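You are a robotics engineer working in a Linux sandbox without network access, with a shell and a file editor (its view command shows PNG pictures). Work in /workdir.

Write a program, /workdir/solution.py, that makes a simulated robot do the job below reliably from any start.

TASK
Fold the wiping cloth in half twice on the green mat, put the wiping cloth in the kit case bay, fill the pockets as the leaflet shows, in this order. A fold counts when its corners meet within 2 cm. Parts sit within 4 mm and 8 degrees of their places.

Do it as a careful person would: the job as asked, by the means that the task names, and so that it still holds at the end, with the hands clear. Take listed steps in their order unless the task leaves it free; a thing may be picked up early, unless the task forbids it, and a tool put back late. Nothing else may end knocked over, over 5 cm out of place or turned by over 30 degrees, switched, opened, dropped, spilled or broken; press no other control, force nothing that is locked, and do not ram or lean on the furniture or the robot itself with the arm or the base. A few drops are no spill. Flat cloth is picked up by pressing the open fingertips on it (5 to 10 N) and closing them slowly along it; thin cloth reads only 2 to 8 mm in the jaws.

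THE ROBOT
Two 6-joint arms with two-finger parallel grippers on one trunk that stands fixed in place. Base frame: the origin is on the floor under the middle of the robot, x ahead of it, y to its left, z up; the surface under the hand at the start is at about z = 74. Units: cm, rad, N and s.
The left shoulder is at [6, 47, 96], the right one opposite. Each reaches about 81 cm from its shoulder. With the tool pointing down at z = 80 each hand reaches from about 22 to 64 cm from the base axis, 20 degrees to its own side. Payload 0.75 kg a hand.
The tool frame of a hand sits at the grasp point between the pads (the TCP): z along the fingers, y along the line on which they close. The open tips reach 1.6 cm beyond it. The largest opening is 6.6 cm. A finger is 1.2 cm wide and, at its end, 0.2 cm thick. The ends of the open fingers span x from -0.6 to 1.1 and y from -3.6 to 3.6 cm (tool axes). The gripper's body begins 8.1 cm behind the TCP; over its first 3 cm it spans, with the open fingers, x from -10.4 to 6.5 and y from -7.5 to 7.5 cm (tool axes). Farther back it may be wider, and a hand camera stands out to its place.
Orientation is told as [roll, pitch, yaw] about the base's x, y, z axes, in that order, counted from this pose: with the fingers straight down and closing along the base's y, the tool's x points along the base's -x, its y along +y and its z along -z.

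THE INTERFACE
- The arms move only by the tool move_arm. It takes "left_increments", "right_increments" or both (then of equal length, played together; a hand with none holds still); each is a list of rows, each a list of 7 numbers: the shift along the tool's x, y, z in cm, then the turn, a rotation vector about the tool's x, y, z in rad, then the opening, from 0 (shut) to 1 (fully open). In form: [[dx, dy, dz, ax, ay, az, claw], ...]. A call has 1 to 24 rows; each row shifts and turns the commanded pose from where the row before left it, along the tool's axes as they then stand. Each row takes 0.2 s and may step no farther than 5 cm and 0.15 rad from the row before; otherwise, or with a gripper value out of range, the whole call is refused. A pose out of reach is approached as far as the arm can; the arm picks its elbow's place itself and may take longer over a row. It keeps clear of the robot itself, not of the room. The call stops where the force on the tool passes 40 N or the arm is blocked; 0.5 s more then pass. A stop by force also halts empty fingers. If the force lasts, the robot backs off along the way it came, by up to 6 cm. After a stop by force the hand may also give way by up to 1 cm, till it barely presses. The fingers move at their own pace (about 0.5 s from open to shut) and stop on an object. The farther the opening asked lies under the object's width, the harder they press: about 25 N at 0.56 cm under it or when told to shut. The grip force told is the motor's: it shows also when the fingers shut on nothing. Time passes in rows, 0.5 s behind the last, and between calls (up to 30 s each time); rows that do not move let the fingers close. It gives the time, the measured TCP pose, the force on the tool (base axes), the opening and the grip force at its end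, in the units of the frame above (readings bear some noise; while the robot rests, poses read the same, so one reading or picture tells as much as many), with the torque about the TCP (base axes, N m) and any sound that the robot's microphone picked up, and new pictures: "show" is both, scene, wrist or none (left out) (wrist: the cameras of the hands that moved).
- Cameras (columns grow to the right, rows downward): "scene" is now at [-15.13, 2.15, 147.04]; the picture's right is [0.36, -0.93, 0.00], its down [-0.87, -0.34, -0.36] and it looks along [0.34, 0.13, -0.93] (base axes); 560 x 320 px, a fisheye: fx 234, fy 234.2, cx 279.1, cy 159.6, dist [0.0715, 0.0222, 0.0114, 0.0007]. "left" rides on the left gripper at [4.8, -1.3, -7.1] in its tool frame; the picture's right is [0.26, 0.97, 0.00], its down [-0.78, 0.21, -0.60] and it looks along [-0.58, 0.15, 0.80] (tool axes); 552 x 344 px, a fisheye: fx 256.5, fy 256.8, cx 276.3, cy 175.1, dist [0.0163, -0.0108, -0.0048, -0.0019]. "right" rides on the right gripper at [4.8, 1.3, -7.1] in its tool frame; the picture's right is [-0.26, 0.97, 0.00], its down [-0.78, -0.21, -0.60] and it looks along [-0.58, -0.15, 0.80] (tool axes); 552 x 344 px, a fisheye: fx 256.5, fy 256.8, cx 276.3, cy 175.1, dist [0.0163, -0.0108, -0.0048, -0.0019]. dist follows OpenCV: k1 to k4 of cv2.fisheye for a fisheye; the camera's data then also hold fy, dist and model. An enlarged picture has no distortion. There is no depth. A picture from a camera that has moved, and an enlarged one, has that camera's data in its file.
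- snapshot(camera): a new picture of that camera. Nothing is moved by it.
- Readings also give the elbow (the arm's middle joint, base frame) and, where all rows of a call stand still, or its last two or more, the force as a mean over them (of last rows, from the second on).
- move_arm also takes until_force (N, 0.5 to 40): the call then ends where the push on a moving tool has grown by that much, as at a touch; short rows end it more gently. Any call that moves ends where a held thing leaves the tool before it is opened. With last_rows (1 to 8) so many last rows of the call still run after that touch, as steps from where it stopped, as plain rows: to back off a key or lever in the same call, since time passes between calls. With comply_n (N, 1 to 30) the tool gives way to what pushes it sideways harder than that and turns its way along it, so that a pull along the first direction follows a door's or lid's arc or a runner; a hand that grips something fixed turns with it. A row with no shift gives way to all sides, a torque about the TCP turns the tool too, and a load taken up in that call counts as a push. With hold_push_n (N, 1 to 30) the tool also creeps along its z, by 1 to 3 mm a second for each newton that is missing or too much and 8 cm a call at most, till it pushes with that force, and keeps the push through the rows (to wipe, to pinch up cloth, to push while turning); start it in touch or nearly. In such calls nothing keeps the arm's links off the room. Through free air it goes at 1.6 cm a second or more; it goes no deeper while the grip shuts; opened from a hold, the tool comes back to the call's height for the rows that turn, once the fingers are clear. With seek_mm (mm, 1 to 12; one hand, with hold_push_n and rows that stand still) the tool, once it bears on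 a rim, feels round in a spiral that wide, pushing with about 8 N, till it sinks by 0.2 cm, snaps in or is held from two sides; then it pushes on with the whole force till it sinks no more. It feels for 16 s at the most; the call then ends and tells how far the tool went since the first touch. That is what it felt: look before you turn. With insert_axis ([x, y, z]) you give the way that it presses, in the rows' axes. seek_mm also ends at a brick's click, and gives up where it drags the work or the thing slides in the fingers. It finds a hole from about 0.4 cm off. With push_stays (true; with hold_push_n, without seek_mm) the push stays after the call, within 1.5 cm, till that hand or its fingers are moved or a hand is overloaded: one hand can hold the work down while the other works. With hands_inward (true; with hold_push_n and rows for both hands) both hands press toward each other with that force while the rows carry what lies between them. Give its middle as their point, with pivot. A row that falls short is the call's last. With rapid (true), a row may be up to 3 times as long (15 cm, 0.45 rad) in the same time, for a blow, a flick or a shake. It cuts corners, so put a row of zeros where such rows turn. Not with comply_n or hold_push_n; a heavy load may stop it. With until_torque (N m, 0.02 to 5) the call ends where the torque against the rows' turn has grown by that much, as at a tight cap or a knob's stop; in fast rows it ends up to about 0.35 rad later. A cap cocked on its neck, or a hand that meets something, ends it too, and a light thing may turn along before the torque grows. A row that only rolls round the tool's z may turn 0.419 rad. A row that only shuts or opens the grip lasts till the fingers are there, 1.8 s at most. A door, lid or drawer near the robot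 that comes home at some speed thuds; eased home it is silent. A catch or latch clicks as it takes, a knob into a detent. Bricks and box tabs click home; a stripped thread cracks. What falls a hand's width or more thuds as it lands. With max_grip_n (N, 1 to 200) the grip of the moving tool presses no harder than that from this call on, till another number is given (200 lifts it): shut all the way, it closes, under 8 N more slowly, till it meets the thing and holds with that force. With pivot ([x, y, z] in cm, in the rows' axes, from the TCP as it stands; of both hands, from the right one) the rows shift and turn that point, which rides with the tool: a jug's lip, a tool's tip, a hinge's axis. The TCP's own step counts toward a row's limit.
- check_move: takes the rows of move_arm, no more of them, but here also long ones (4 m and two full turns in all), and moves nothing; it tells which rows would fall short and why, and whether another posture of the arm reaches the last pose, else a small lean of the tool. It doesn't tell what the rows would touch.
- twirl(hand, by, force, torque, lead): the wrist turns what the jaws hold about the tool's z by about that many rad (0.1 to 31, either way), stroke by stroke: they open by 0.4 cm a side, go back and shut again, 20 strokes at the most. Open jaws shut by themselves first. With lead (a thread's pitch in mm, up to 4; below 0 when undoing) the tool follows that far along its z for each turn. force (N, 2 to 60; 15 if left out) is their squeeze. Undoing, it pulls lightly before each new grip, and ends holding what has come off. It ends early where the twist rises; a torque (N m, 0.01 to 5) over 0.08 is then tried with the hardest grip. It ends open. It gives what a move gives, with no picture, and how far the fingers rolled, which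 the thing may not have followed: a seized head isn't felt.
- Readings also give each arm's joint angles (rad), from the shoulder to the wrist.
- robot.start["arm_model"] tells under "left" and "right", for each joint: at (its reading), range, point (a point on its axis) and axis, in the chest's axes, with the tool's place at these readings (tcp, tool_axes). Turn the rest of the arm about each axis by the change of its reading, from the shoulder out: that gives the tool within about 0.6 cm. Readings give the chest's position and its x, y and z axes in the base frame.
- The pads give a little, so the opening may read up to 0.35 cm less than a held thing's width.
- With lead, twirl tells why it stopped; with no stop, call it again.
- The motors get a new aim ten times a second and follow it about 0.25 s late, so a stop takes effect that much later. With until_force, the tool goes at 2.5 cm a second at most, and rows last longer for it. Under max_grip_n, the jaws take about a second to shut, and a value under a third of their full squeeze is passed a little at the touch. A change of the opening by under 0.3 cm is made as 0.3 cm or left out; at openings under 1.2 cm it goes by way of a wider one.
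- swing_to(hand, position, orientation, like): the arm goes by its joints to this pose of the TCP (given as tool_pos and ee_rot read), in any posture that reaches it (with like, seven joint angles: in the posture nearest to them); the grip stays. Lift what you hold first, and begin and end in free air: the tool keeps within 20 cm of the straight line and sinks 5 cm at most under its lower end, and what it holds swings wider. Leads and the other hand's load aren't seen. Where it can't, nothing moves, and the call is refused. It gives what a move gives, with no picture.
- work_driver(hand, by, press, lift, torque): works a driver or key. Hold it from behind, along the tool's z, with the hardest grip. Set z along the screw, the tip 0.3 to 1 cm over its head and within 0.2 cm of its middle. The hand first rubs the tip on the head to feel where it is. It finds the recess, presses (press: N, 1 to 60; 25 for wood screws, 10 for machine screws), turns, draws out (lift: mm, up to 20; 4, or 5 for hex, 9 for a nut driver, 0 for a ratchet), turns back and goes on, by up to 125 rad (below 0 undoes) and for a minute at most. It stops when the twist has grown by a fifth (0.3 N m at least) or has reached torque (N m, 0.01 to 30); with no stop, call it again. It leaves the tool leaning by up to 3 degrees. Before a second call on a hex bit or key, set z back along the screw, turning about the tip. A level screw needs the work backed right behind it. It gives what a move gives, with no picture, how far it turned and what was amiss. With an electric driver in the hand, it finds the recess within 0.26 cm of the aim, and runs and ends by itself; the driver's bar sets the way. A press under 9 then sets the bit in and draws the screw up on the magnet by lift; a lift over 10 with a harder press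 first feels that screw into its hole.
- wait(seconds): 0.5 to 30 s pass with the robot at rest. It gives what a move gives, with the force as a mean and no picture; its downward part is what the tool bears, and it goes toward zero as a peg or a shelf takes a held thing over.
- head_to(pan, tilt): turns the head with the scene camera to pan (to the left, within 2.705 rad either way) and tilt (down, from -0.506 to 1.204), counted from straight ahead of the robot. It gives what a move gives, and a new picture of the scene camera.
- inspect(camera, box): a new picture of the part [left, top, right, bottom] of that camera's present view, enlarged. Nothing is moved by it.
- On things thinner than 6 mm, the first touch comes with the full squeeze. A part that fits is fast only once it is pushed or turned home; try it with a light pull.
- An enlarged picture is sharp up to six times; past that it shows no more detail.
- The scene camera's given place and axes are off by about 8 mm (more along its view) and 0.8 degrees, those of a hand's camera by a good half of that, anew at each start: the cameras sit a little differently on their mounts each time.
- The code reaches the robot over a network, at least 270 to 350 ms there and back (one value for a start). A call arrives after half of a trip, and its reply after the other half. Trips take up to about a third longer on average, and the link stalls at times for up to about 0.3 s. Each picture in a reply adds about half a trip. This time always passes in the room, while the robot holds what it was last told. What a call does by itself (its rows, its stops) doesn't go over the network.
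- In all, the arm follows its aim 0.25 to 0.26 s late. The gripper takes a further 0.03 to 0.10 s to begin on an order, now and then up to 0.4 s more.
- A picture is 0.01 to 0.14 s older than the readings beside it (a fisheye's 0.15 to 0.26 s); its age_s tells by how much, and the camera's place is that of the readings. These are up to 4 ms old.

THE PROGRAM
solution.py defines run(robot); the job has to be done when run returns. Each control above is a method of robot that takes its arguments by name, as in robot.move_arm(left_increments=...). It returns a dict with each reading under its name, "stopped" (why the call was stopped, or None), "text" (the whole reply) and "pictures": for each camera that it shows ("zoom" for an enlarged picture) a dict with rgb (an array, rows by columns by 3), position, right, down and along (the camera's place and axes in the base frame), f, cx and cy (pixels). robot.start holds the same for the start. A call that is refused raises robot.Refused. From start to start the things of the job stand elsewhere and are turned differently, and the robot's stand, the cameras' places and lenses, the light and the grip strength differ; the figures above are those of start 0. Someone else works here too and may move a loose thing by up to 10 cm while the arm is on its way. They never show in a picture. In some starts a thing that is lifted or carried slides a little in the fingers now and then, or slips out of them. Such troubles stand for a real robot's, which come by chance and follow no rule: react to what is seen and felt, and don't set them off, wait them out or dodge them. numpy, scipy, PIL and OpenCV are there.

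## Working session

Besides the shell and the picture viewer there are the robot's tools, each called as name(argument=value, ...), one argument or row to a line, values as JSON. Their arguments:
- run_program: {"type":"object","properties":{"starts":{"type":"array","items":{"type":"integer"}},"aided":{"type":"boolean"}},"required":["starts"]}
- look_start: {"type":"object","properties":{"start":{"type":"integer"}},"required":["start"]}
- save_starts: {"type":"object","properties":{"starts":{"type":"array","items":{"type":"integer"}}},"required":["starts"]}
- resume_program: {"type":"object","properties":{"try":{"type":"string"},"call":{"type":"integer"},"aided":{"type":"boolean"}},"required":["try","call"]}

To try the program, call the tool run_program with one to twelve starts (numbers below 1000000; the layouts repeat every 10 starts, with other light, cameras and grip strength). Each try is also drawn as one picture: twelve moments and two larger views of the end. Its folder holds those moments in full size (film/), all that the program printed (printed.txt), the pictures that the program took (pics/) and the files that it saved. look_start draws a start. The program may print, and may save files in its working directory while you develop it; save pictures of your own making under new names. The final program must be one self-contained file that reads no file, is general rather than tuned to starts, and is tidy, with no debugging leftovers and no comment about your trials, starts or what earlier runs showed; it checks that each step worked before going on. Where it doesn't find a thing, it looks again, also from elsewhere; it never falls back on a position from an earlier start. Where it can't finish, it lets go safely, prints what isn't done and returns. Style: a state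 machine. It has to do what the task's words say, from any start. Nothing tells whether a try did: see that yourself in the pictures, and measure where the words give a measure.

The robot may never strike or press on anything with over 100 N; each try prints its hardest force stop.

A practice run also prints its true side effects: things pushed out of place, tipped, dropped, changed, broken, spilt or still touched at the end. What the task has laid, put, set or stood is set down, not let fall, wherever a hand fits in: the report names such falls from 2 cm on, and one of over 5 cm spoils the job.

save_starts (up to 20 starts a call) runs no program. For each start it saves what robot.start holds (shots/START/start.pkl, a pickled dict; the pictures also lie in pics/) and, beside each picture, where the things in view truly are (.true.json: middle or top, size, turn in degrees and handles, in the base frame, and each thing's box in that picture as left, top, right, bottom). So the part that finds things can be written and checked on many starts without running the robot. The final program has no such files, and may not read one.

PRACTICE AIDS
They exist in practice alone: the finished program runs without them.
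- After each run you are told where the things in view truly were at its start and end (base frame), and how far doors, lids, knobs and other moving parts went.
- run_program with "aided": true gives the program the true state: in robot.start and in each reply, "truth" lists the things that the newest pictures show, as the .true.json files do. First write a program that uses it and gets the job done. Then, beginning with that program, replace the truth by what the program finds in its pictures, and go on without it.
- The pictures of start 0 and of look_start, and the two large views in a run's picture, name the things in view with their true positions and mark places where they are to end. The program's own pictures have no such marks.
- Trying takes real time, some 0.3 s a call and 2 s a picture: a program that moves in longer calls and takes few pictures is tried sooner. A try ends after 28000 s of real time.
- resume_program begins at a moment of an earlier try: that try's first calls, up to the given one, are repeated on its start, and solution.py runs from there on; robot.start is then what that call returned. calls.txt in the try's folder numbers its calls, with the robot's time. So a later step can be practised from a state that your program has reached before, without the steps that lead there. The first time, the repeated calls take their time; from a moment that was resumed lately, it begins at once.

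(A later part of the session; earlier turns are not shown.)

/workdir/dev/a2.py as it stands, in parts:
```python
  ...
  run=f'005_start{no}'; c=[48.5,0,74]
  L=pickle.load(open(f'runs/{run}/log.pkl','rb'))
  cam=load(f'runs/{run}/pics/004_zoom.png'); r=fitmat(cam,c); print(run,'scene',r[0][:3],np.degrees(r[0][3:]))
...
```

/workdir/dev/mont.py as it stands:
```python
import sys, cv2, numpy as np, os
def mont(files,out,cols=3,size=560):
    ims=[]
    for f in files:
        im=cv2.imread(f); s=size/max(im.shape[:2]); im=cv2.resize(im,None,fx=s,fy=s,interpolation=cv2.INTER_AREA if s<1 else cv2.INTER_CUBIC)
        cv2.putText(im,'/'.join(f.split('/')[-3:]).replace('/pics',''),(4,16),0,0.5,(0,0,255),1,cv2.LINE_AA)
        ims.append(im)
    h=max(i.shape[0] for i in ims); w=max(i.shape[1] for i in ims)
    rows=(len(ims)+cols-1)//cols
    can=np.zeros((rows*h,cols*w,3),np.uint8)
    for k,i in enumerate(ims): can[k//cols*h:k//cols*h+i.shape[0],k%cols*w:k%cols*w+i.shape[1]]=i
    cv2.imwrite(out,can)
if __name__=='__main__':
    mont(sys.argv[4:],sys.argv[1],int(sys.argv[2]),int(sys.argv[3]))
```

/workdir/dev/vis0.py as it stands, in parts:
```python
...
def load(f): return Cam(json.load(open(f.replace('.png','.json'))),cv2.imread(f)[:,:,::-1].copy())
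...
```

```bash
mkdir -p /workdir/src; cd /workdir; cat > src/10_geom.py <<'E'
import copy
from collections import namedtuple

import cv2
import numpy as np
from scipy import ndimage
from scipy.optimize import least_squares
from scipy.spatial.transform import Rotation

# Lengths are in cm and angles in rad. The work frame is the base frame with the table top at TABLE.
TABLE = 74.0
MAT_SIDE = 44.0
UP = np.array([0.0, 0.0, 1.0])
TOOL_DOWN = np.diag([-1.0, 1.0, -1.0])
FULL_GAP = 6.6
TIP = 1.6


class Trouble(Exception):
    """A step cannot be done."""


# ---------------------------------------------------------------- geometry

Pose = namedtuple("Pose", "p R")


def turn(vector):
    return Rotation.from_rotvec(vector).as_matrix()


def turn_of(matrix):
    return Rotation.from_matrix(matrix).as_rotvec()


def ry(angle):
    c, s = np.cos(angle), np.sin(angle)
    return np.array([[c, 0, s], [0, 1, 0], [-s, 0, c]])


def rz(angle):
    c, s = np.cos(angle), np.sin(angle)
    return np.array([[c, -s, 0], [s, c, 0], [0, 0, 1]])


def norm(vector):
    return np.linalg.norm(vector, axis=-1)


def unit(vector):
    return np.asarray(vector, float) / (norm(vector)[..., None] + 1e-12)


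def at(point, z):
    """The point at another height."""
    return np.array([point[0], point[1], z], float)


def heading(vector):
    return np.arctan2(vector[1], vector[0])


def toward(angle):
    return np.array([np.cos(angle), np.sin(angle), 0.0])


def wrap(angle, period=2 * np.pi):
    return (angle + period / 2) % period - period / 2


class View:
    """A picture with its camera, fisheye or pinhole."""

    def __init__(self, picture):
        self.rgb = np.asarray(picture["rgb"], np.float32)
        u, _, v = np.linalg.svd(np.array([picture["right"], picture["down"], picture["along"]], float).T)
        self.told = self.pose = Pose(np.array(picture["position"], float), u @ v)
        self.focal = np.array([picture["f"], picture.get("fy", picture["f"])], float)
        self.centre = np.array([picture["cx"], picture["cy"]], float)
        self.dist = picture.get("dist")

    def placed(self, pose):
        other = copy.copy(self)
        other.pose = pose
        return other

    def stretch(self, angle):
        square, k = angle * angle, self.dist
        return 1 + square * (k[0] + square * (k[1] + square * (k[2] + square * k[3])))

    def project(self, points):
        d = (np.asarray(points, float) - self.pose.p) @ self.pose.R
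        if self.dist is None:
            return self.centre + self.focal * d[..., :2] / np.maximum(d[..., 2:], 1e-3)
        radius = np.hypot(d[..., 0], d[..., 1]) + 1e-12
        angle = np.minimum(np.arctan2(radius, d[..., 2]), 1.45)
        return self.centre + self.focal * d[..., :2] * (angle * self.stretch(angle) / radius)[..., None]

    def ray(self, pixels):
        m = (np.asarray(pixels, float) - self.centre) / self.focal
        if self.dist is None:
            d = np.concatenate([m, np.ones_like(m[..., :1])], -1)
        else:
            angle = bent = norm(m) + 1e-12
            for _ in range(12):
                angle = bent / self.stretch(np.minimum(angle, 1.45))
            d = np.concatenate([m * (np.sin(angle) / bent)[..., None], np.cos(angle)[..., None]], -1)
        return unit(d) @ self.pose.R.T

    def hit(self, pixels, z):
        """Where the rays of these pixels meet the level z."""
        d = self.ray(pixels)
        return self.pose.p + d * (z - self.pose.p[2]) / np.minimum(d[..., 2:], -1e-3)


def sample(image, pixels, outside=0.0):
    return ndimage.map_coordinates(image, [pixels[..., 1], pixels[..., 0]], order=1, cval=outside)
E
cat > src/20_arm.py <<'E'


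# ---------------------------------------------------------------- arms

class Arm:
    """Kinematics of one arm, and the error between its readings and its true pose."""

    UPPER, FORE, HAND = np.array([6.0, 0.0, 30.0]), 30.0, 19.97
    # Spread of the error: camera shift and turn on its mount, then the six joints' offsets.
    SPREAD = np.array([0.5] * 3 + [0.008] * 3 + [0.02] * 3 + [0.04] * 3)

    def __init__(self, name, start):
        self.name = name
        self.side = 1 if name == "left" else -1
        self.shoulder = np.array([6.0, 47.0 * self.side, 96.0])
        self.error = np.zeros(12)
        self.rise = 0.0
        self.update(start)
        self.aim = self.read.R
        self.opening = FULL_GAP if self.gap > FULL_GAP - 0.3 else self.gap
        camera = View(start["pictures"][name]).told
        self.mount = Pose(self.read.R.T @ (camera.p - self.read.p), self.read.R.T @ camera.R)

    def update(self, reply):
        value = lambda key: np.array(reply[f"{self.name}_{key}"], float)
        self.read = Pose(value("tool_pos"), Rotation.from_euler("xyz", value("ee_rot")).as_matrix() @ TOOL_DOWN)
        self.gap, self.squeeze = float(value("finger_gap")), float(value("grip_force"))
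        self.force, self.torque = value("force"), value("torque")
        self.angles = value("joint angles")

    def forward(self, q):
        upper = rz(q[0]) @ ry(q[1])
        fore = upper @ ry(q[2])
        tool = fore @ rz(q[3]) @ ry(q[4]) @ rz(q[5])
        return Pose(self.shoulder + upper @ self.UPPER + fore[:, 2] * self.FORE + tool[:, 2] * self.HAND, tool)

    def inverse(self, pose):
        wrist = pose.p - pose.R[:, 2] * self.HAND - self.shoulder
        upper, offset = norm(self.UPPER), np.arctan2(self.UPPER[0], self.UPPER[2])
        bend = np.arccos(np.clip((wrist @ wrist - upper ** 2 - self.FORE ** 2) / (2 * upper * self.FORE), -1, 1))
        lean = np.arctan2(norm(wrist[:2]), wrist[2]) - np.arctan2(self.FORE * np.sin(bend),
                                                                  upper + self.FORE * np.cos(bend))
        m = (rz(heading(wrist)) @ ry(lean + bend)).T @ pose.R
        return np.array([heading(wrist), lean - offset, bend + offset, np.arctan2(m[1, 2], m[0, 2]),
                         np.arccos(np.clip(m[2, 2], -1, 1)), np.arctan2(m[2, 1], -m[2, 0])])

    def true_of(self, read):
        pose = self.forward(self.inverse(read) + self.error[6:])
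        return Pose(pose.p + UP * self.rise, pose.R)

    def reading_of(self, pose):
        """The reading that the arm gives when it truly is at this pose."""
        read = pose
        for _ in range(3):
            true, model = self.true_of(read), self.forward(self.inverse(read))
            read = Pose(pose.p - true.p + model.p, pose.R @ true.R.T @ model.R)
        return read

    @property
    def pose(self):
        return self.true_of(self.read)

    def tool_in(self, view):
        """The true pose of the tool when its camera took this view."""
        R = view.told.R @ self.mount.R.T
        return self.true_of(Pose(view.told.p - R @ self.mount.p, R))

    def camera_at(self, tool):
        return Pose(tool.p + tool.R @ (self.mount.p + self.error[:3]), tool.R @ turn(self.error[3:6]) @ self.mount.R)

    def bearing(self, point):
        return heading(point - self.shoulder)

    def lean_for(self, point, reach=58.5):
        """The least outward lean of the tool with which the point is in easy reach."""
        lean = np.arange(0, 1.3, 0.01)
        span = np.hypot(norm((point - self.shoulder)[:2]) - self.HAND * np.sin(lean),
                        point[2] + self.HAND * np.cos(lean) - self.shoulder[2])
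        return lean[np.argmin(np.maximum(span, reach))]

    def upright(self, point, yaw, lean=None):
        """The pose at this point with the tool turned by yaw and pointing down as nearly as it can."""
        point = np.asarray(point, float)
        lean = self.lean_for(point) if lean is None else lean
        return Pose(point, turn(np.cross(toward(self.bearing(point)), UP) * lean) @ rz(yaw) @ TOOL_DOWN)


class Rig:
    """The robot: moves in the work frame and corrected pictures."""

    def __init__(self, robot):
        self.robot = robot
        self.left, self.right = self.arms = [Arm(name, robot.start) for name in ("left", "right")]
        self.scene_error = np.zeros(6)
        self.scene = View(robot.start["pictures"]["scene"])
        self.stopped = None

    def call(self, name, **arguments):
        reply = getattr(self.robot, name)(**arguments)
        if "left_tool_pos" in reply:
            for arm in self.arms:
                arm.update(reply)
        return reply

    def play(self, rows, **options):
        """Runs rows that are given in the base frame as (shift, turn, opening). True if all of them ran."""
        count = max(len(each) for each in rows.values())
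        for first in range(0, count, 24):
            increments, aims = {}, {}
            for arm, each in rows.items():
                each = each + [(np.zeros(3), np.zeros(3), each[-1][2])] * (count - len(each))
                R, out = arm.aim, []
                for shift, spin, opening in each[first:first + 24]:
                    out.append([float(v) for v in (*(R.T @ shift), *(R.T @ spin), opening / FULL_GAP)])
                    R = turn(spin) @ R
                increments[arm.name + "_increments"], aims[arm] = out, (R, opening)
            reply = self.call("move_arm", **increments, **options)
            short = "out of reach" in reply["text"]
            self.stopped = reply["stopped"] or ("out of reach" if short else None)
            for arm, (R, opening) in aims.items():
                arm.aim, arm.opening = arm.read.R if self.stopped else R, opening
            if self.stopped:
                return False
        return True

    def move(self, paths, step=4.0, still=0, opening=None, **options):
        """Takes each arm through its poses, in step, starting from where it is measured to be."""
        rows = {arm: [] for arm in paths}
        last = {arm: arm.read for arm in paths}
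        gaps = {arm: arm.opening if opening is None else opening for arm in paths}
        for index in range(max(len(path) for path in paths.values())):
            legs = {}
            for arm, path in paths.items():
                goal = arm.reading_of(path[min(index, len(path) - 1)])
                legs[arm], last[arm] = (goal.p - last[arm].p, turn_of(goal.R @ last[arm].R.T)), goal
            count = int(max(max(norm(shift) / step, norm(spin) / 0.14) for shift, spin in legs.values())) + 1
            for arm, (shift, spin) in legs.items():
                rows[arm] += [(shift / count, spin / count, gaps[arm])] * count
        for arm in paths:
            rows[arm] += [(np.zeros(3), np.zeros(3), gaps[arm])] * still
        return self.play(rows, **options)

    def settle(self, goals, tolerance=0.15, tries=3):
        """Corrects the arms until they rest at their goals."""
        for _ in range(tries):
            off = {arm: [goal] for arm, goal in goals.items()
                   if norm(goal.p - arm.pose.p) > tolerance
                   or norm(turn_of(goal.R @ arm.pose.R.T)) > tolerance / 15}
            if not off or not self.move(off, still=2):
                break

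    def grip(self, arms, openings, **options):
        """Steps the fingers through these openings while the arms stand still."""
        return self.play({arm: [(np.zeros(3), np.zeros(3), gap) for gap in openings] for arm in arms}, **options)

    def corrected(self, view, arm=None):
        if arm:
            return view.placed(arm.camera_at(arm.tool_in(view)))
        p, R = view.told
        return view.placed(Pose(p + R @ self.scene_error[:3], R @ turn(self.scene_error[3:])))

    def snapshot(self, arm=None):
        name = arm.name if arm else "scene"
        return self.corrected(View(self.call("snapshot", camera=name)["pictures"][name]), arm)

    def aim_head(self, pan, tilt):
        self.scene = View(self.call("head_to", pan=pan, tilt=tilt)["pictures"]["scene"])

    def zoom(self, points, arm=None):
        """An enlarged picture of these points, from the scene camera or from an arm's."""
        whole = arm.whole.placed(arm.camera_at(arm.pose)) if arm else self.corrected(self.scene)
        pixels = whole.project(points)
        size = np.array(whole.rgb.shape[1::-1]) - 1
        low = np.clip(pixels.min(0), 0, size - 40)
        high = np.clip(pixels.max(0), low + 40, size)
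        reply = self.call("inspect", camera=arm.name if arm else "scene", box=[int(v) for v in (*low, *high)])
        return self.corrected(View(reply["pictures"]["zoom"]), arm)
E
sed -i 's|        camera = View(start\["pictures"\]\[name\]).told|        self.whole = View(start["pictures"][name])\n        camera = self.whole.told|' src/20_arm.py
python3 - <<'E'
import pickle
s=pickle.load(open('/workdir/shots/0/start.pkl','rb'))
print(s.keys()); print({k:v for k,v in s['pictures']['left'].items() if k!='rgb'})
E
python3 dev/mont.py view/m.png 4 400 $(for i in 007 009 010 012 013 015 016 018 019 021 022 024; do echo runs/005_start41/pics/${i}_right.png; done) $(for i in 034 036 037 039 040 042 043 045 046 048 049 051; do echo runs/005_start41/pics/${i}_left.png; done)
```

```text
dict_keys(['stopped', 'text', 't', 'left_tool_pos', 'left_ee_rot', 'left_force', 'left_torque', 'left_finger_gap', 'left_grip_force', 'left_joint angles', 'left_elbow', 'right_tool_pos', 'right_ee_rot', 'right_force', 'right_torque', 'right_finger_gap', 'right_grip_force', 'right_joint angles', 'right_elbow', 'chest position', 'chest axes', 'head pan, tilt', 'pictures', 'arm_model'])
{'position': array([ 34.89,  26.73, 106.95]), 'right': array([-0.2551,  0.9669,  0.0082]), 'down': array([0.7816, 0.2012, 0.5904]), 'along': array([ 0.5693,  0.1569, -0.807 ]), 'f': 256.5, 'cx': 276.3, 'cy': 175.1, 'fy': 256.8, 'dist': array([ 0.0163, -0.0108, -0.0048, -0.0019]), 'model': 'fisheye', 'age_s': 0.207}
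```

View /workdir/view/m.png

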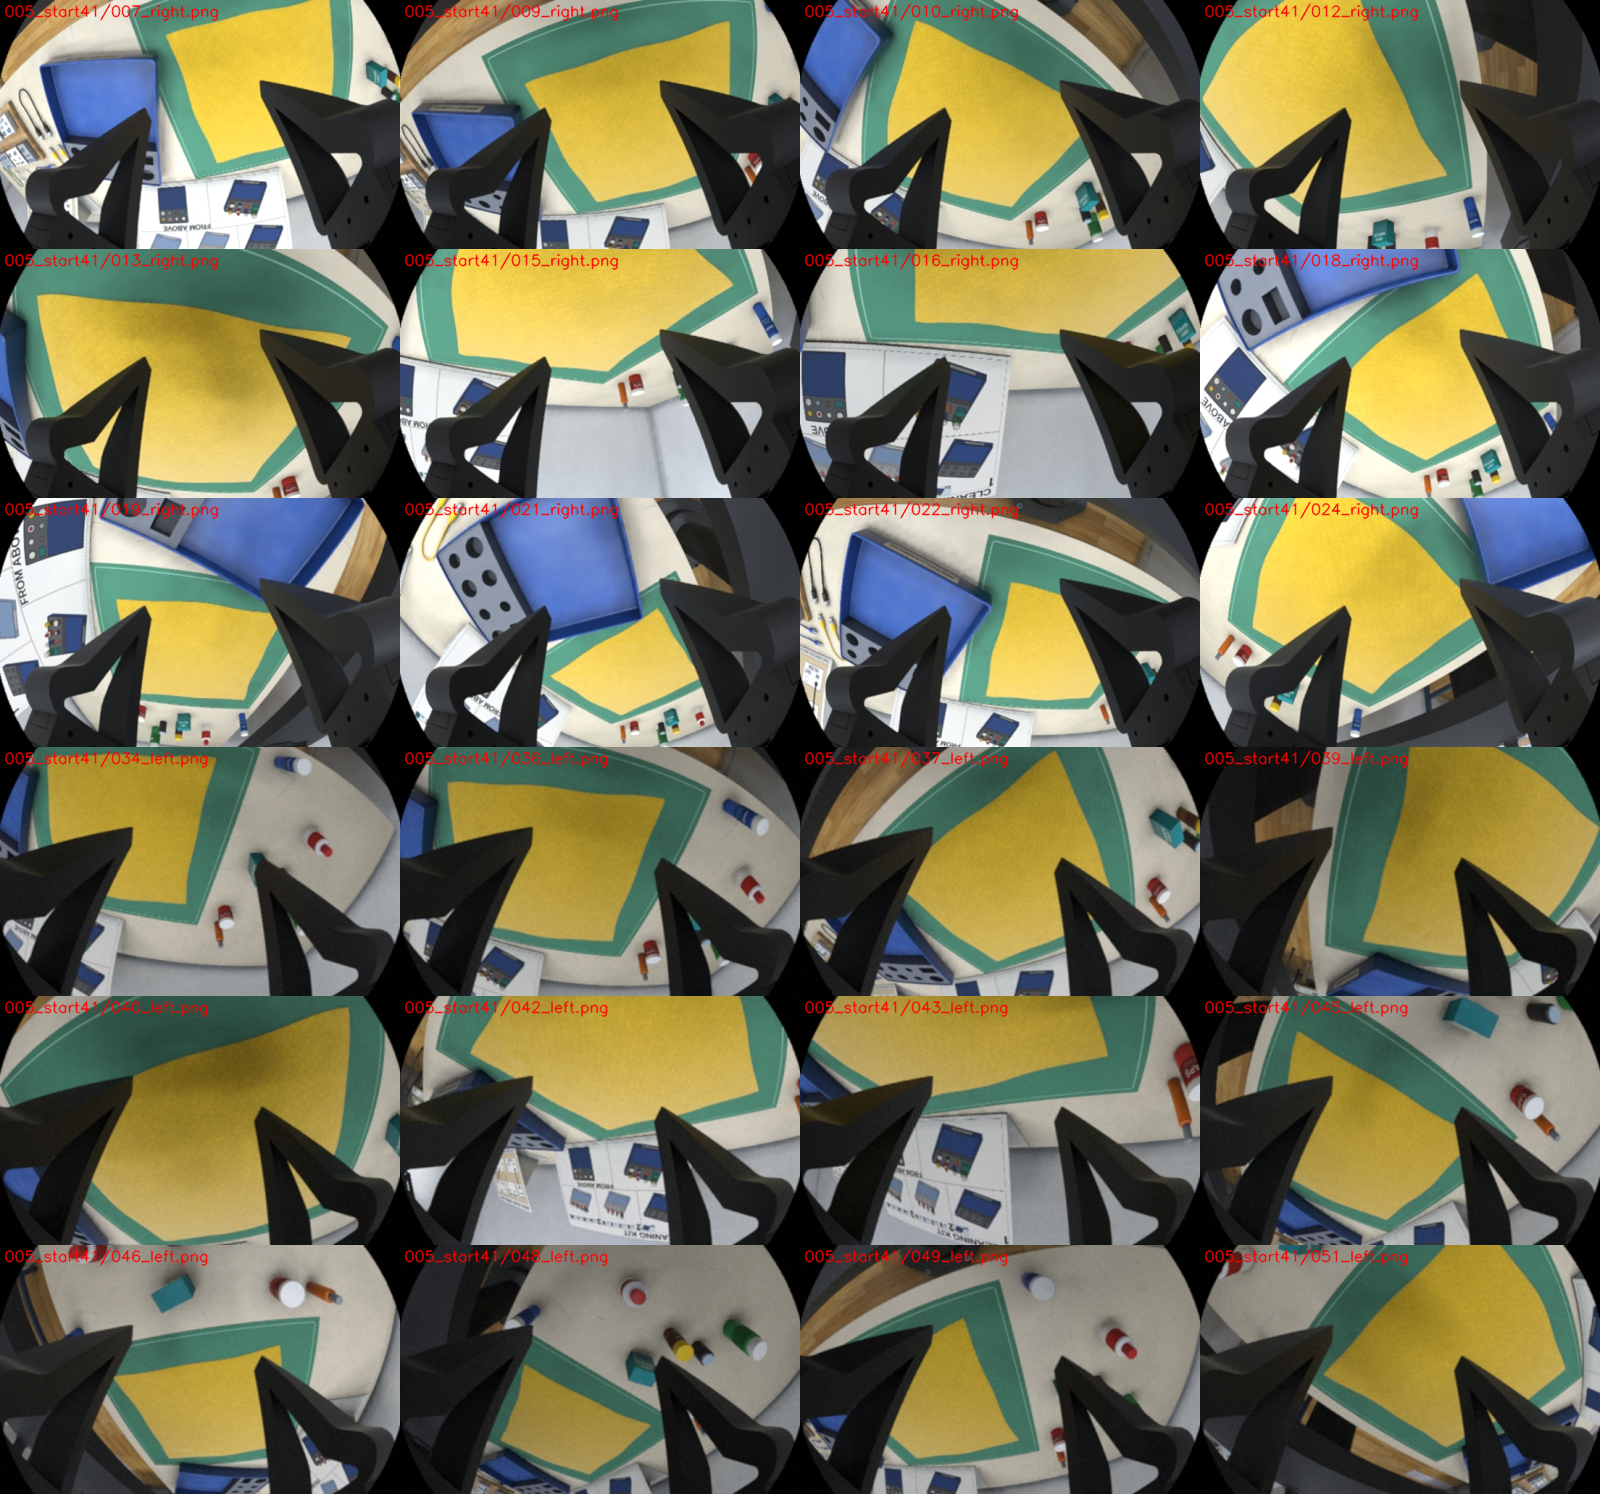

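```bash
cd /workdir; cat > src/30_mat.py <<'E'


# ---------------------------------------------------------------- colours and edges

def shares(view):
    """Red, green and blue as shares of each pixel's brightness."""
    return np.moveaxis(view.rgb / (view.rgb.sum(-1, keepdims=True) + 30), -1, 0)


def greenness(view):
    red, green, _ = shares(view)
    return 3 * (green - red)


def yellow_mask(view):
    red, green, blue = shares(view)
    return (green - blue > 0.17) & (red - green > -0.02) & (red - green < 0.16)


def blue_mask(view):
    red, green, blue = shares(view)
    return (blue - green > 0.08) & (blue - red > 0.15)


def largest(mask):
    labels, count = ndimage.label(mask)
    return labels == 1 + np.argmax(np.bincount(labels.ravel())[1:]) if count else mask


def pixels_of(mask):
    return np.argwhere(mask)[:, ::-1].astype(float)


def polygon_edges(corners, count):
    """Points along the sides of a level, anticlockwise polygon, with the sides' directions."""
    corners = np.asarray(corners, float)
    sides = np.roll(corners, -1, 0) - corners
    steps = (np.arange(count) + 0.5) / count
    points = corners[:, None] + sides[:, None] * steps[None, :, None]
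    return points.reshape(-1, 3), np.repeat(unit(sides), count, 0)


def rectangle(centre, yaw, length, width):
    signs = np.array([[-1, -1, 0], [1, -1, 0], [1, 1, 0], [-1, 1, 0]]) / 2
    return centre + (signs * [length, width, 0]) @ rz(yaw).T


def trace_edges(view, image, hidden, points, tangents, reach, least):
    """Looks across a model outline for the steepest inward rise of the image.

    Returns the edge pixels, their inward normals and which of them were found."""
    pixels = view.project(points)
    normals = unit(view.project(points + 0.05 * tangents) - pixels)[:, ::-1] * [1, -1]
    inward = view.project(points + 0.05 * np.cross(UP, tangents)) - pixels
    normals *= np.sign((inward * normals).sum(1))[:, None]
    offsets = np.arange(-reach - 2, reach + 2.1, 0.5)
    grid = pixels[:, None] + normals[:, None] * offsets[None, :, None]
    slope = 2 * ndimage.gaussian_filter1d(sample(image, grid), 2, axis=1, order=1)
    slope[ndimage.maximum_filter1d(sample(hidden.astype(np.float32), grid, 1.0), 11, axis=1) > 0] = 0
    best = np.clip(slope.argmax(1), 1, len(offsets) - 2)
    before, peak, after = (slope[np.arange(len(points)), best + k] for k in (-1, 0, 1))
    ahead = unit(points - view.pose.p) @ view.pose.R[:, 2] > 0.3
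    found = ahead & (peak > least) & (before > 0) & (after > 0) & (peak >= np.maximum(before, after))
    offset = offsets[best] + 0.25 * (before - after) / np.minimum(before - 2 * peak + after, -1e-9)
    return pixels + normals * offset[:, None], normals, found


# ---------------------------------------------------------------- the mat, and calibration on it

def mat_outline(mat):
    return polygon_edges(rectangle(at(mat, TABLE), mat[2], MAT_SIDE, MAT_SIDE), 50)


def mat_layers(view):
    """The image in which the mat's edge rises, and the mask of what may cover that edge."""
    return greenness(view), (view.rgb.max(-1) < 55) | yellow_mask(view) | blue_mask(view)


def find_mat(view):
    """The mat's middle and turn, roughly, or None."""
    green = ndimage.binary_opening((greenness(view) > 0.3) & ~blue_mask(view))
    patch = largest(ndimage.binary_closing(green | yellow_mask(view), iterations=2))
    patch = ndimage.binary_opening(ndimage.binary_fill_holes(patch), iterations=6) & green
    if patch.sum() < 500:
        return None
    (x, y), size, angle = cv2.minAreaRect(view.hit(pixels_of(patch), TABLE)[:, :2].astype(np.float32))
    if max(abs(np.array(size) - MAT_SIDE)) > 6:
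        return None
    return np.array([x, y, wrap(np.radians(angle), np.pi / 2)])


def fit_to_mat(views, place, spread, reaches):
    """Fits unknowns so that the mat's outline falls on its edges in all the views.

    place(unknowns) gives the mat and the views' poses. Returns the unknowns and the share of edges that agree."""
    layers = [mat_layers(view) for view in views]
    unknowns = np.zeros(len(spread))
    for reach in reaches:
        mat, poses = place(unknowns)
        traces = [trace_edges(view.placed(pose), *layer, *mat_outline(mat), reach, 0.05)
                  for view, pose, layer in zip(views, poses, layers)]

        def misses(scaled):
            mat, poses = place(scaled * spread)
            points = mat_outline(mat)[0]
            return np.concatenate([((view.placed(pose).project(points[found]) - edges[found]) * normals[found]).sum(1)
                                   for view, pose, (edges, normals, found) in zip(views, poses, traces)])

        scale = max(0.7, reach / 6)
        soften = lambda miss: np.sign(miss) * scale * np.sqrt(np.log1p((miss / scale) ** 2))
        unknowns = spread * least_squares(lambda scaled: np.r_[soften(misses(scaled)), 2 * scaled],
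                                          unknowns / spread, max_nfev=12).x
    miss = misses(unknowns / spread)
    return unknowns, (abs(miss) < 1.5).sum() / (len(views) * len(mat_outline(mat)[0]))


def calibrate_arms(rig, mat, views):
    """Finds the arms' errors and the mat's true place from (arm, view) pairs of the mat."""
    def place(unknowns):
        for k, arm in enumerate(rig.arms):
            arm.error, arm.rise = unknowns[4 + 12 * k:16 + 12 * k], unknowns[3]
        return mat + unknowns[:3], [arm.camera_at(arm.tool_in(view)) for arm, view in views]

    spread = np.r_[2.0, 2.0, 0.03, 0.5, Arm.SPREAD, Arm.SPREAD]
    unknowns, agreement = fit_to_mat([view for _, view in views], place, spread, (30, 16, 8, 4, 3))
    return place(unknowns)[0], agreement


def calibrate_scene(rig, mat, view):
    """Finds the scene camera's error from one view of the mat."""
    def place(unknowns):
        rig.scene_error = unknowns
        return mat, [rig.corrected(view).pose]

    unknowns, agreement = fit_to_mat([view], place, np.array([1.5] * 3 + [0.03] * 3), (24, 10, 4, 3))
    place(unknowns)
    return agreement
E
cat > dev/off.py <<'E'
"offline helpers"
import glob,json,pickle,sys,os,time
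for f in sorted(glob.glob('/workdir/src/*.py')): exec(compile(open(f).read(),f,'exec'))
np.set_printoptions(precision=2,suppress=True,linewidth=200)
def pic(f):
    d=json.load(open(f.replace('.png','.json'))); d['rgb']=cv2.imread(f)[:,:,::-1].copy(); return d
def vw(f): return View(pic(f))
class Fake:
    def __init__(s,start): s.start=start
def fakerig(run):
    L=pickle.load(open(run+'/log.pkl','rb'))
    no=int(run.split('start')[-1])
    st=pickle.load(open('/workdir/shots/%d/start.pkl'%(no%10),'rb'))
    return Rig(Fake(st)),L
def note(*a): print(*a)
E
cat > dev/t_cal.py <<'E'
exec(open('dev/off.py').read())
for run in sorted(glob.glob('runs/005_*')):
    rig,L=fakerig(run)
    sc=vw(run+'/pics/004_zoom.png'); mat=find_mat(sc)
    for sel in (range(12),[0,1,3,5,8,11],[0,2,3,7,10,11]):
        V=[]
        for arm in rig.arms:
            fs=sorted(glob.glob(run+'/pics/0[0-5]*_%s.png'%arm.name))[1:13]
            V+=[(arm,vw(fs[i])) for i in sel]
        t=time.time(); m,ag=calibrate_arms(rig,mat,V); t=time.time()-t
        s=''
        for arm,p,yaw in ((rig.left,[34,14,76],-1.57),(rig.right,[34,-14,76],1.57),(rig.right,[48,-35,80],0)):
            P=arm.upright(p,yaw); T=arm.true_of(P); s+=' %s %s'%(T.p-P.p,np.degrees(turn_of(T.R@P.R.T)).round(1))
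        print(run[9:],m*[1,1,57.3],'%.2f rise %.2f t%.1f'%(ag,rig.left.rise,t),s)
    print('   scene',mat*[1,1,57.3],calibrate_scene(rig,m,sc),rig.scene_error*[1,1,1,57,57,57])
E
python3 dev/t_cal.py
```

```text
start1 [48.32  0.23  0.44] 0.54 rise 0.26 t3.4  [-0.17  0.68  0.21] [ 1.5  0.7 -0.4] [-0.03  0.39  0.25] [ 1.5  0.1 -0.2] [0.19 0.37 0.24] [ 1.4 -0.7 -0.1]
start1 [48.21  0.1   0.31] 0.54 rise 0.20 t1.7  [-0.23  0.57  0.19] [ 1.5  0.7 -0.6] [-0.17  0.26  0.32] [ 1.5  0.  -0.2] [-0.01  0.35  0.29] [ 1.3 -0.8 -0.1]
start1 [48.33  0.07  0.23] 0.57 rise 0.20 t1.5  [-0.16  0.58  0.23] [ 1.4  0.7 -0.6] [-0.03  0.36  0.29] [ 1.4  0.  -0.3] [0.16 0.34 0.28] [ 1.3 -0.7 -0.2]
   scene [48.97 -0.78 -0.49] 0.93 [ 0.39 -0.17  0.03 -0.38 -0.74 -0.41]
start11 [48.33  0.2   0.45] 0.56 rise 0.35 t3.2  [-0.2   0.7   0.29] [ 1.5  0.7 -0.4] [-0.06  0.31  0.24] [ 1.5  0.1 -0.7] [0.13 0.33 0.22] [ 1.4 -0.7 -0.6]
start11 [48.34  0.08  0.42] 0.55 rise 0.24 t1.6  [-0.12  0.52  0.22] [ 1.5  0.7 -0.5] [-0.07  0.23  0.2 ] [ 1.5  0.  -0.6] [0.06 0.26 0.18] [ 1.4 -0.8 -0.5]
start11 [48.33  0.02  0.21] 0.58 rise 0.02 t1.5  [-0.21  0.59  0.1 ] [ 1.4  0.6 -0.7] [-0.08  0.26 -0.05] [ 1.4  0.1 -0.8] [ 0.08  0.29 -0.07] [ 1.3 -0.7 -0.7]
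   scene [48.51  0.14 -0.39] 0.915 [ 0.15  0.55 -1.    0.28 -0.08 -0.61]
start21 [48.35  0.42  0.37] 0.55 rise 0.41 t3.2  [-0.19  0.74  0.31] [ 1.5  0.7 -0.1] [-0.02  0.22  0.27] [ 1.5  0.1 -1.1] [0.11 0.23 0.24] [ 1.4 -0.7 -1. ]
start21 [48.36  0.39  0.39] 0.54 rise 0.21 t1.8  [-0.14  0.66  0.26] [ 1.5  0.7 -0.1] [-0.01  0.22  0.15] [ 1.5  0.  -1. ] [0.12 0.23 0.13] [ 1.3 -0.8 -0.9]
start21 [48.36  0.26  0.27] 0.57 rise -0.17 t1.8  [-0.16  0.58 -0.04] [ 1.4  0.6 -0.2] [-0.1   0.1  -0.51] [ 1.3  0.1 -1.1] [-0.    0.18 -0.54] [ 1.3 -0.6 -1. ]
   scene [49.03 -0.94 -0.59] 0.925 [-0.11  0.43  0.07 -0.06 -0.69 -0.57]
start31 [48.31  0.32  0.49] 0.55 rise 0.46 t3.5  [-0.22  0.74  0.32] [ 1.5  0.7 -0.3] [-0.07  0.27  0.34] [ 1.5  0.  -0.5] [0.1  0.3  0.32] [ 1.4 -0.8 -0.4]
start31 [48.31  0.27  0.52] 0.54 rise 0.37 t1.8  [-0.19  0.64  0.31] [ 1.5  0.7 -0.3] [-0.08  0.27  0.25] [ 1.4  0.  -0.4] [0.09 0.3  0.23] [ 1.3 -0.8 -0.3]
start31 [48.39  0.15  0.31] 0.57 rise 0.06 t1.5  [-0.17  0.64  0.08] [ 1.3  0.6 -0.5] [-0.05  0.21 -0.15] [ 1.4  0.  -0.6] [ 0.08  0.24 -0.17] [ 1.3 -0.7 -0.5]
   scene [47.8  -0.39 -0.22] 0.91 [ 0.31 -0.33 -0.64  0.1  -0.52 -0.29]
start41 [48.4   0.52  0.46] 0.55 rise 0.36 t3.0  [-0.2   0.79  0.3 ] [ 1.4  0.7 -0.3] [-0.04  0.22  0.26] [ 1.4  0.1 -0.4] [0.09 0.24 0.25] [ 1.3 -0.7 -0.3]
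start41 [48.38  0.34  0.45] 0.55 rise 0.12 t2.0  [-0.15  0.56  0.17] [ 1.4  0.7 -0.4] [-0.07  0.12  0.19] [ 1.3  0.  -0.3] [-0.01  0.17  0.16] [ 1.2 -0.7 -0.2]
start41 [48.46  0.29  0.13] 0.58 rise 0.07 t1.5  [-0.23  0.76 -0.17] [ 1.3  0.7 -0.6] [-0.01  0.16 -0.  ] [ 1.2  0.1 -0.6] [ 0.08  0.17 -0.02] [ 1.2 -0.6 -0.5]
   scene [48.91 -1.1   0.05] 0.925 [-0.09  0.42 -1.43  0.13 -0.68  0.43]
start51 [48.51  0.54  0.51] 0.55 rise 0.48 t3.2  [-0.16  0.83  0.33] [ 1.5  0.8 -0.3] [-0.02  0.25  0.31] [ 1.4  0.1 -0.3] [0.13 0.26 0.3 ] [ 1.4 -0.6 -0.2]
start51 [48.48  0.46  0.49] 0.54 rise 0.29 t1.6  [-0.14  0.7   0.26] [ 1.5  0.8 -0.3] [-0.08  0.17  0.27] [ 1.4  0.1 -0.2] [0.02 0.23 0.25] [ 1.3 -0.7 -0.1]
start51 [48.54  0.32  0.25] 0.57 rise 0.02 t1.4  [-0.16  0.73 -0.06] [ 1.4  0.7 -0.6] [-0.03  0.15 -0.17] [ 1.3  0.1 -0.4] [ 0.07  0.18 -0.19] [ 1.2 -0.6 -0.3]
   scene [50.56  0.12  0.63] 0.935 [-0.62  0.84 -0.38 -0.4   0.3   0.2 ]
```

```bash
cd /workdir; sed -i 's/spread = np.r_\[2.0, 2.0, 0.03, 0.5,/spread = np.r_[2.0, 2.0, 0.03, 0.25,/' src/30_mat.py
cat > dev/spy.py <<'E'


import os, pickle, time, traceback
np.set_printoptions(precision=2, suppress=True, linewidth=220)
_out = []
def note(*a):
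    if not _out: _out.append(open('log.txt', 'w', buffering=1))
    print(*a, file=_out[0])
TRUTH = {}
NO = int(os.getcwd().split('start')[-1].split('_')[0]) if 'start' in os.getcwd() else 0
class Spy:
    def __init__(s, robot):
        s._r = robot; s.start = robot.start; s.Refused = robot.Refused; s.log = []; s._upd(robot.start); s.t0 = time.time()
        pickle.dump(robot.start, open('start.pkl', 'wb'))
    def _upd(s, r):
        for t in r.get('truth') or []: TRUTH[t['name']] = t
    def __getattr__(s, name):
        def f(**kw):
            t = time.time(); r = getattr(s._r, name)(**kw); s._upd(r)
            s.log.append(dict(n=len(s.log) + 1, name=name, kw=kw, wall=time.time() - t, r={k: v for k, v in r.items() if k != 'pictures'},
                              pics={c: {a: b for a, b in p.items() if a != 'rgb'} for c, p in (r.get('pictures') or {}).items()}))
            if r.get('stopped') or 'out of reach' in r['text']:
                note('   !!', len(s.log), name, r.get('stopped'), [l for l in r['text'].split('\n') if 'out of reach' in l])
            return r
        return f
    def save(s): pickle.dump(s.log, open('log.pkl', 'wb'))
def state(rig, tag, arms=None):
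    for a in arms or rig.arms:
        P = a.pose
        note(len(rig.robot.log), tag, a.name[0], P.p, 'tilt', np.degrees(P.R[:2, 2]).round(1), 'F', a.force, 'Tx %.2f' % (P.R.T @ a.torque)[0], 'gap', a.gap, a.squeeze)
def run(robot):
    spy = Spy(robot)
    try: main(spy)
    except Exception: note(traceback.format_exc()); print(traceback.format_exc()[-600:])
    finally: spy.save(); note('wall', time.time() - spy.t0)
E
cat > dev/build.sh <<'E'
#!/bin/bash
cd /workdir; cat src/[1-8]*.py dev/spy.py "$@" > solution.py; python3 -m py_compile solution.py && echo built
E
chmod +x dev/build.sh
cat > dev/common.py <<'E'
def survey(rig):
    rig.move({a:[a.upright([30,45*a.side,106],0)] for a in rig.arms})
    rig.aim_head(0,0.8)
    sc=rig.zoom(rectangle(np.array([46,4,74.]),0,56,62)); mat=find_mat(sc); V=[]
    for dx,dy,z,yaw,lean in ((-14,16,100,0,None),(-16,16,89,0,None),(-6,16,92,.7,.55),(0,17,92,2.6,None),(0,26,97,2.0,None),(-14,17,89,1.5,None)):
        rig.move({a:[a.upright(at(mat,z)+[dx,dy*a.side,0],-yaw*a.side,lean)] for a in rig.arms},still=3)
        V+=[(a,rig.snapshot(a)) for a in rig.arms]
    mat,ag=calibrate_arms(rig,mat,V); ag2=calibrate_scene(rig,mat,sc)
    note('mat',mat*[1,1,57.3],ag,ag2,'rise',rig.left.rise,'dq',*[np.degrees(a.error[6:]) for a in rig.arms])
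    pickle.dump((mat,rig.scene_error,[(a.error,a.rise) for a in rig.arms]),open('cal.pkl','wb'))
    return mat
def cloth(rig,tag,c=None,w=40):
    c=np.array(TRUTH['wiping cloth']['centre']) if c is None else c
    rig.zoom(rectangle(at(c,75),0,w,w))
    t=TRUTH['wiping cloth']; C=np.array(t['own_corners']); D=norm(C[:,None]-C[None])
    note('##',len(rig.robot.log),tag,t['own_corners'],t['lies_open'],t['top_z'],np.sort(D[np.triu_indices(4,1)]).round(1)); return C
def press(rig,goals,op,force):
    rig.move({a:[Pose(at(g.p,g.p[2]+2.0),g.R)] for a,g in goals.items()},opening=op,still=2)
    rig.move({a:[Pose(at(g.p,g.p[2]+0.7),g.R)] for a,g in goals.items()},step=.5,still=1)
    rig.settle({a:Pose(at(g.p,g.p[2]+0.5),g.R) for a,g in goals.items()},0.25,1)
    rig.grip(goals,[op]*10,hold_push_n=force)
    state(rig,'press',goals)
def pinch(rig,goals,op=6.6,force=7,step=.5):
    press(rig,goals,op,force)
    n=int((op-1.3)/step)
    rig.grip(goals,list(np.linspace(op,1.3,n+1)[1:])+[0,0,0],hold_push_n=force)
    state(rig,'shut',goals)
E
cat > dev/e4.py <<'E'
def main(robot):
    rig=Rig(robot); mat=survey(rig); L,R=rig.arms; v=NO//10%10
    rig.move({a:[a.upright([32,36*a.side,100],-1.57*a.side)] for a in rig.arms})
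    C=cloth(rig,'start'); C[:,2]=74.2
    near={a:C[np.argmax(a.side*C[:,1]-C[:,0])] for a in rig.arms}; far={a:C[np.argmax(a.side*C[:,1]+C[:,0])] for a in rig.arms}
    u=unit(near[L]-near[R]); d=np.cross(u,UP); yaw={a:heading(d)-1.571*a.side for a in rig.arms}
    op,force,step=[(6.6,7,.5),(5,7,.5),(4,7,.5),(6.6,10,.5),(5,5,.5),(5,7,1.2)][v%6]
    inset=op/2+1.0
    if NO<200:
        for k,(t,i) in enumerate(((.5,1.8),(inset/32,1.8),(.8,1.8),(.35,4),(.65,4))):
            G={a:a.upright(at(near[a]+(far[a]-near[a])*t-u*a.side*i,75.8),yaw[a]) for a in rig.arms}
            rig.move({a:[Pose(at(g.p,82),g.R)] for a,g in G.items()})
            pinch(rig,G,op,force,step)
            rig.move({a:[Pose(at(g.p,81),g.R)] for a,g in G.items()},step=1.5,still=2); state(rig,'LIFT')
            if k<2: cloth(rig,'held')
            rig.move({a:[Pose(at(g.p,76.2),g.R)] for a,g in G.items()},step=1.5)
            rig.grip(G,[0]*6+list(np.arange(1.3,op+.01,.5))+[op],hold_push_n=4)
            rig.move({a:[Pose(at(g.p,84),g.R)] for a,g in G.items()},step=2)
            C=cloth(rig,'let go'); C[:,2]=74.2
            near={a:C[np.argmax(a.side*C[:,1]-C[:,0])] for a in rig.arms}; far={a:C[np.argmax(a.side*C[:,1]+C[:,0])] for a in rig.arms}
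        return
    G={a:a.upright(at(near[a]+d*inset-u*a.side*1.8,75.8),yaw[a]) for a in rig.arms}
    rig.move({a:[Pose(at(g.p,84),g.R)] for a,g in G.items()})
    pinch(rig,G,op,force,step)
    half=norm(G[L].p-G[R].p)/2-.3; hang=32.3-inset-op/2
    def both(x,h,y=2,ang=0): return {a:a.upright(at(np.array([x,y,0])+toward(ang+1.571)*half*a.side,75.6+h),ang-1.571*a.side) for a in rig.arms}
    def path(*ps): return {a:[p[a] for p in ps] for a in rig.arms}
    m=(G[L].p+G[R].p)/2
    rig.move(path(both(m[0]+1,5,m[1],heading(d))),step=1.5,still=2); state(rig,'LIFT')
    if min(L.gap,R.gap)<.1: return
    rig.move(path(both(m[0]+4,hang*.6,m[1],heading(d)/2),both(m[0]+2,hang+2),both(30,hang+2)),step=1.5,still=5); state(rig,'hang')
    cloth(rig,'hang',w=50)
    rig.move(path(both(34,hang-1.5),both(30+16.5,hang-14.5)),step=1,still=2); state(rig,'laid')
    C=cloth(rig,'laid'); B=C[np.argsort(C[:,0])[:2]]; B=B[np.argsort(-B[:,1])]; B[:,2]=74
    u=unit(B[0]-B[1]); d=np.cross(u,UP); e=B.mean(0)+d*(inset+op/2)
    E=both(e[0],.5,e[1],heading(d))
    rig.move(path(both(e[0]+3,5,e[1],heading(d)),both(e[0],1.5,e[1],heading(d))),step=1); rig.settle(E,.25,2); state(rig,'placed')
    cloth(rig,'placed')
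    rig.grip(G,[0]*8,hold_push_n=4); state(rig,'pressed')
    gaps=np.r_[0,np.linspace(1.3,op,20)]
    rig.play({a:[(-d*(g1-g0)/2,np.zeros(3),g1) for g0,g1 in zip(gaps,gaps[1:])] for a in rig.arms},hold_push_n=4); state(rig,'opened')
    cloth(rig,'opened')
    rig.move({a:[Pose(at(a.pose.p,84),a.pose.R),a.upright([32,36*a.side,100],-1.57*a.side)] for a in rig.arms},step=3)
    cloth(rig,'fold1')
E
dev/build.sh dev/common.py dev/e4.py
```

```text
built
```

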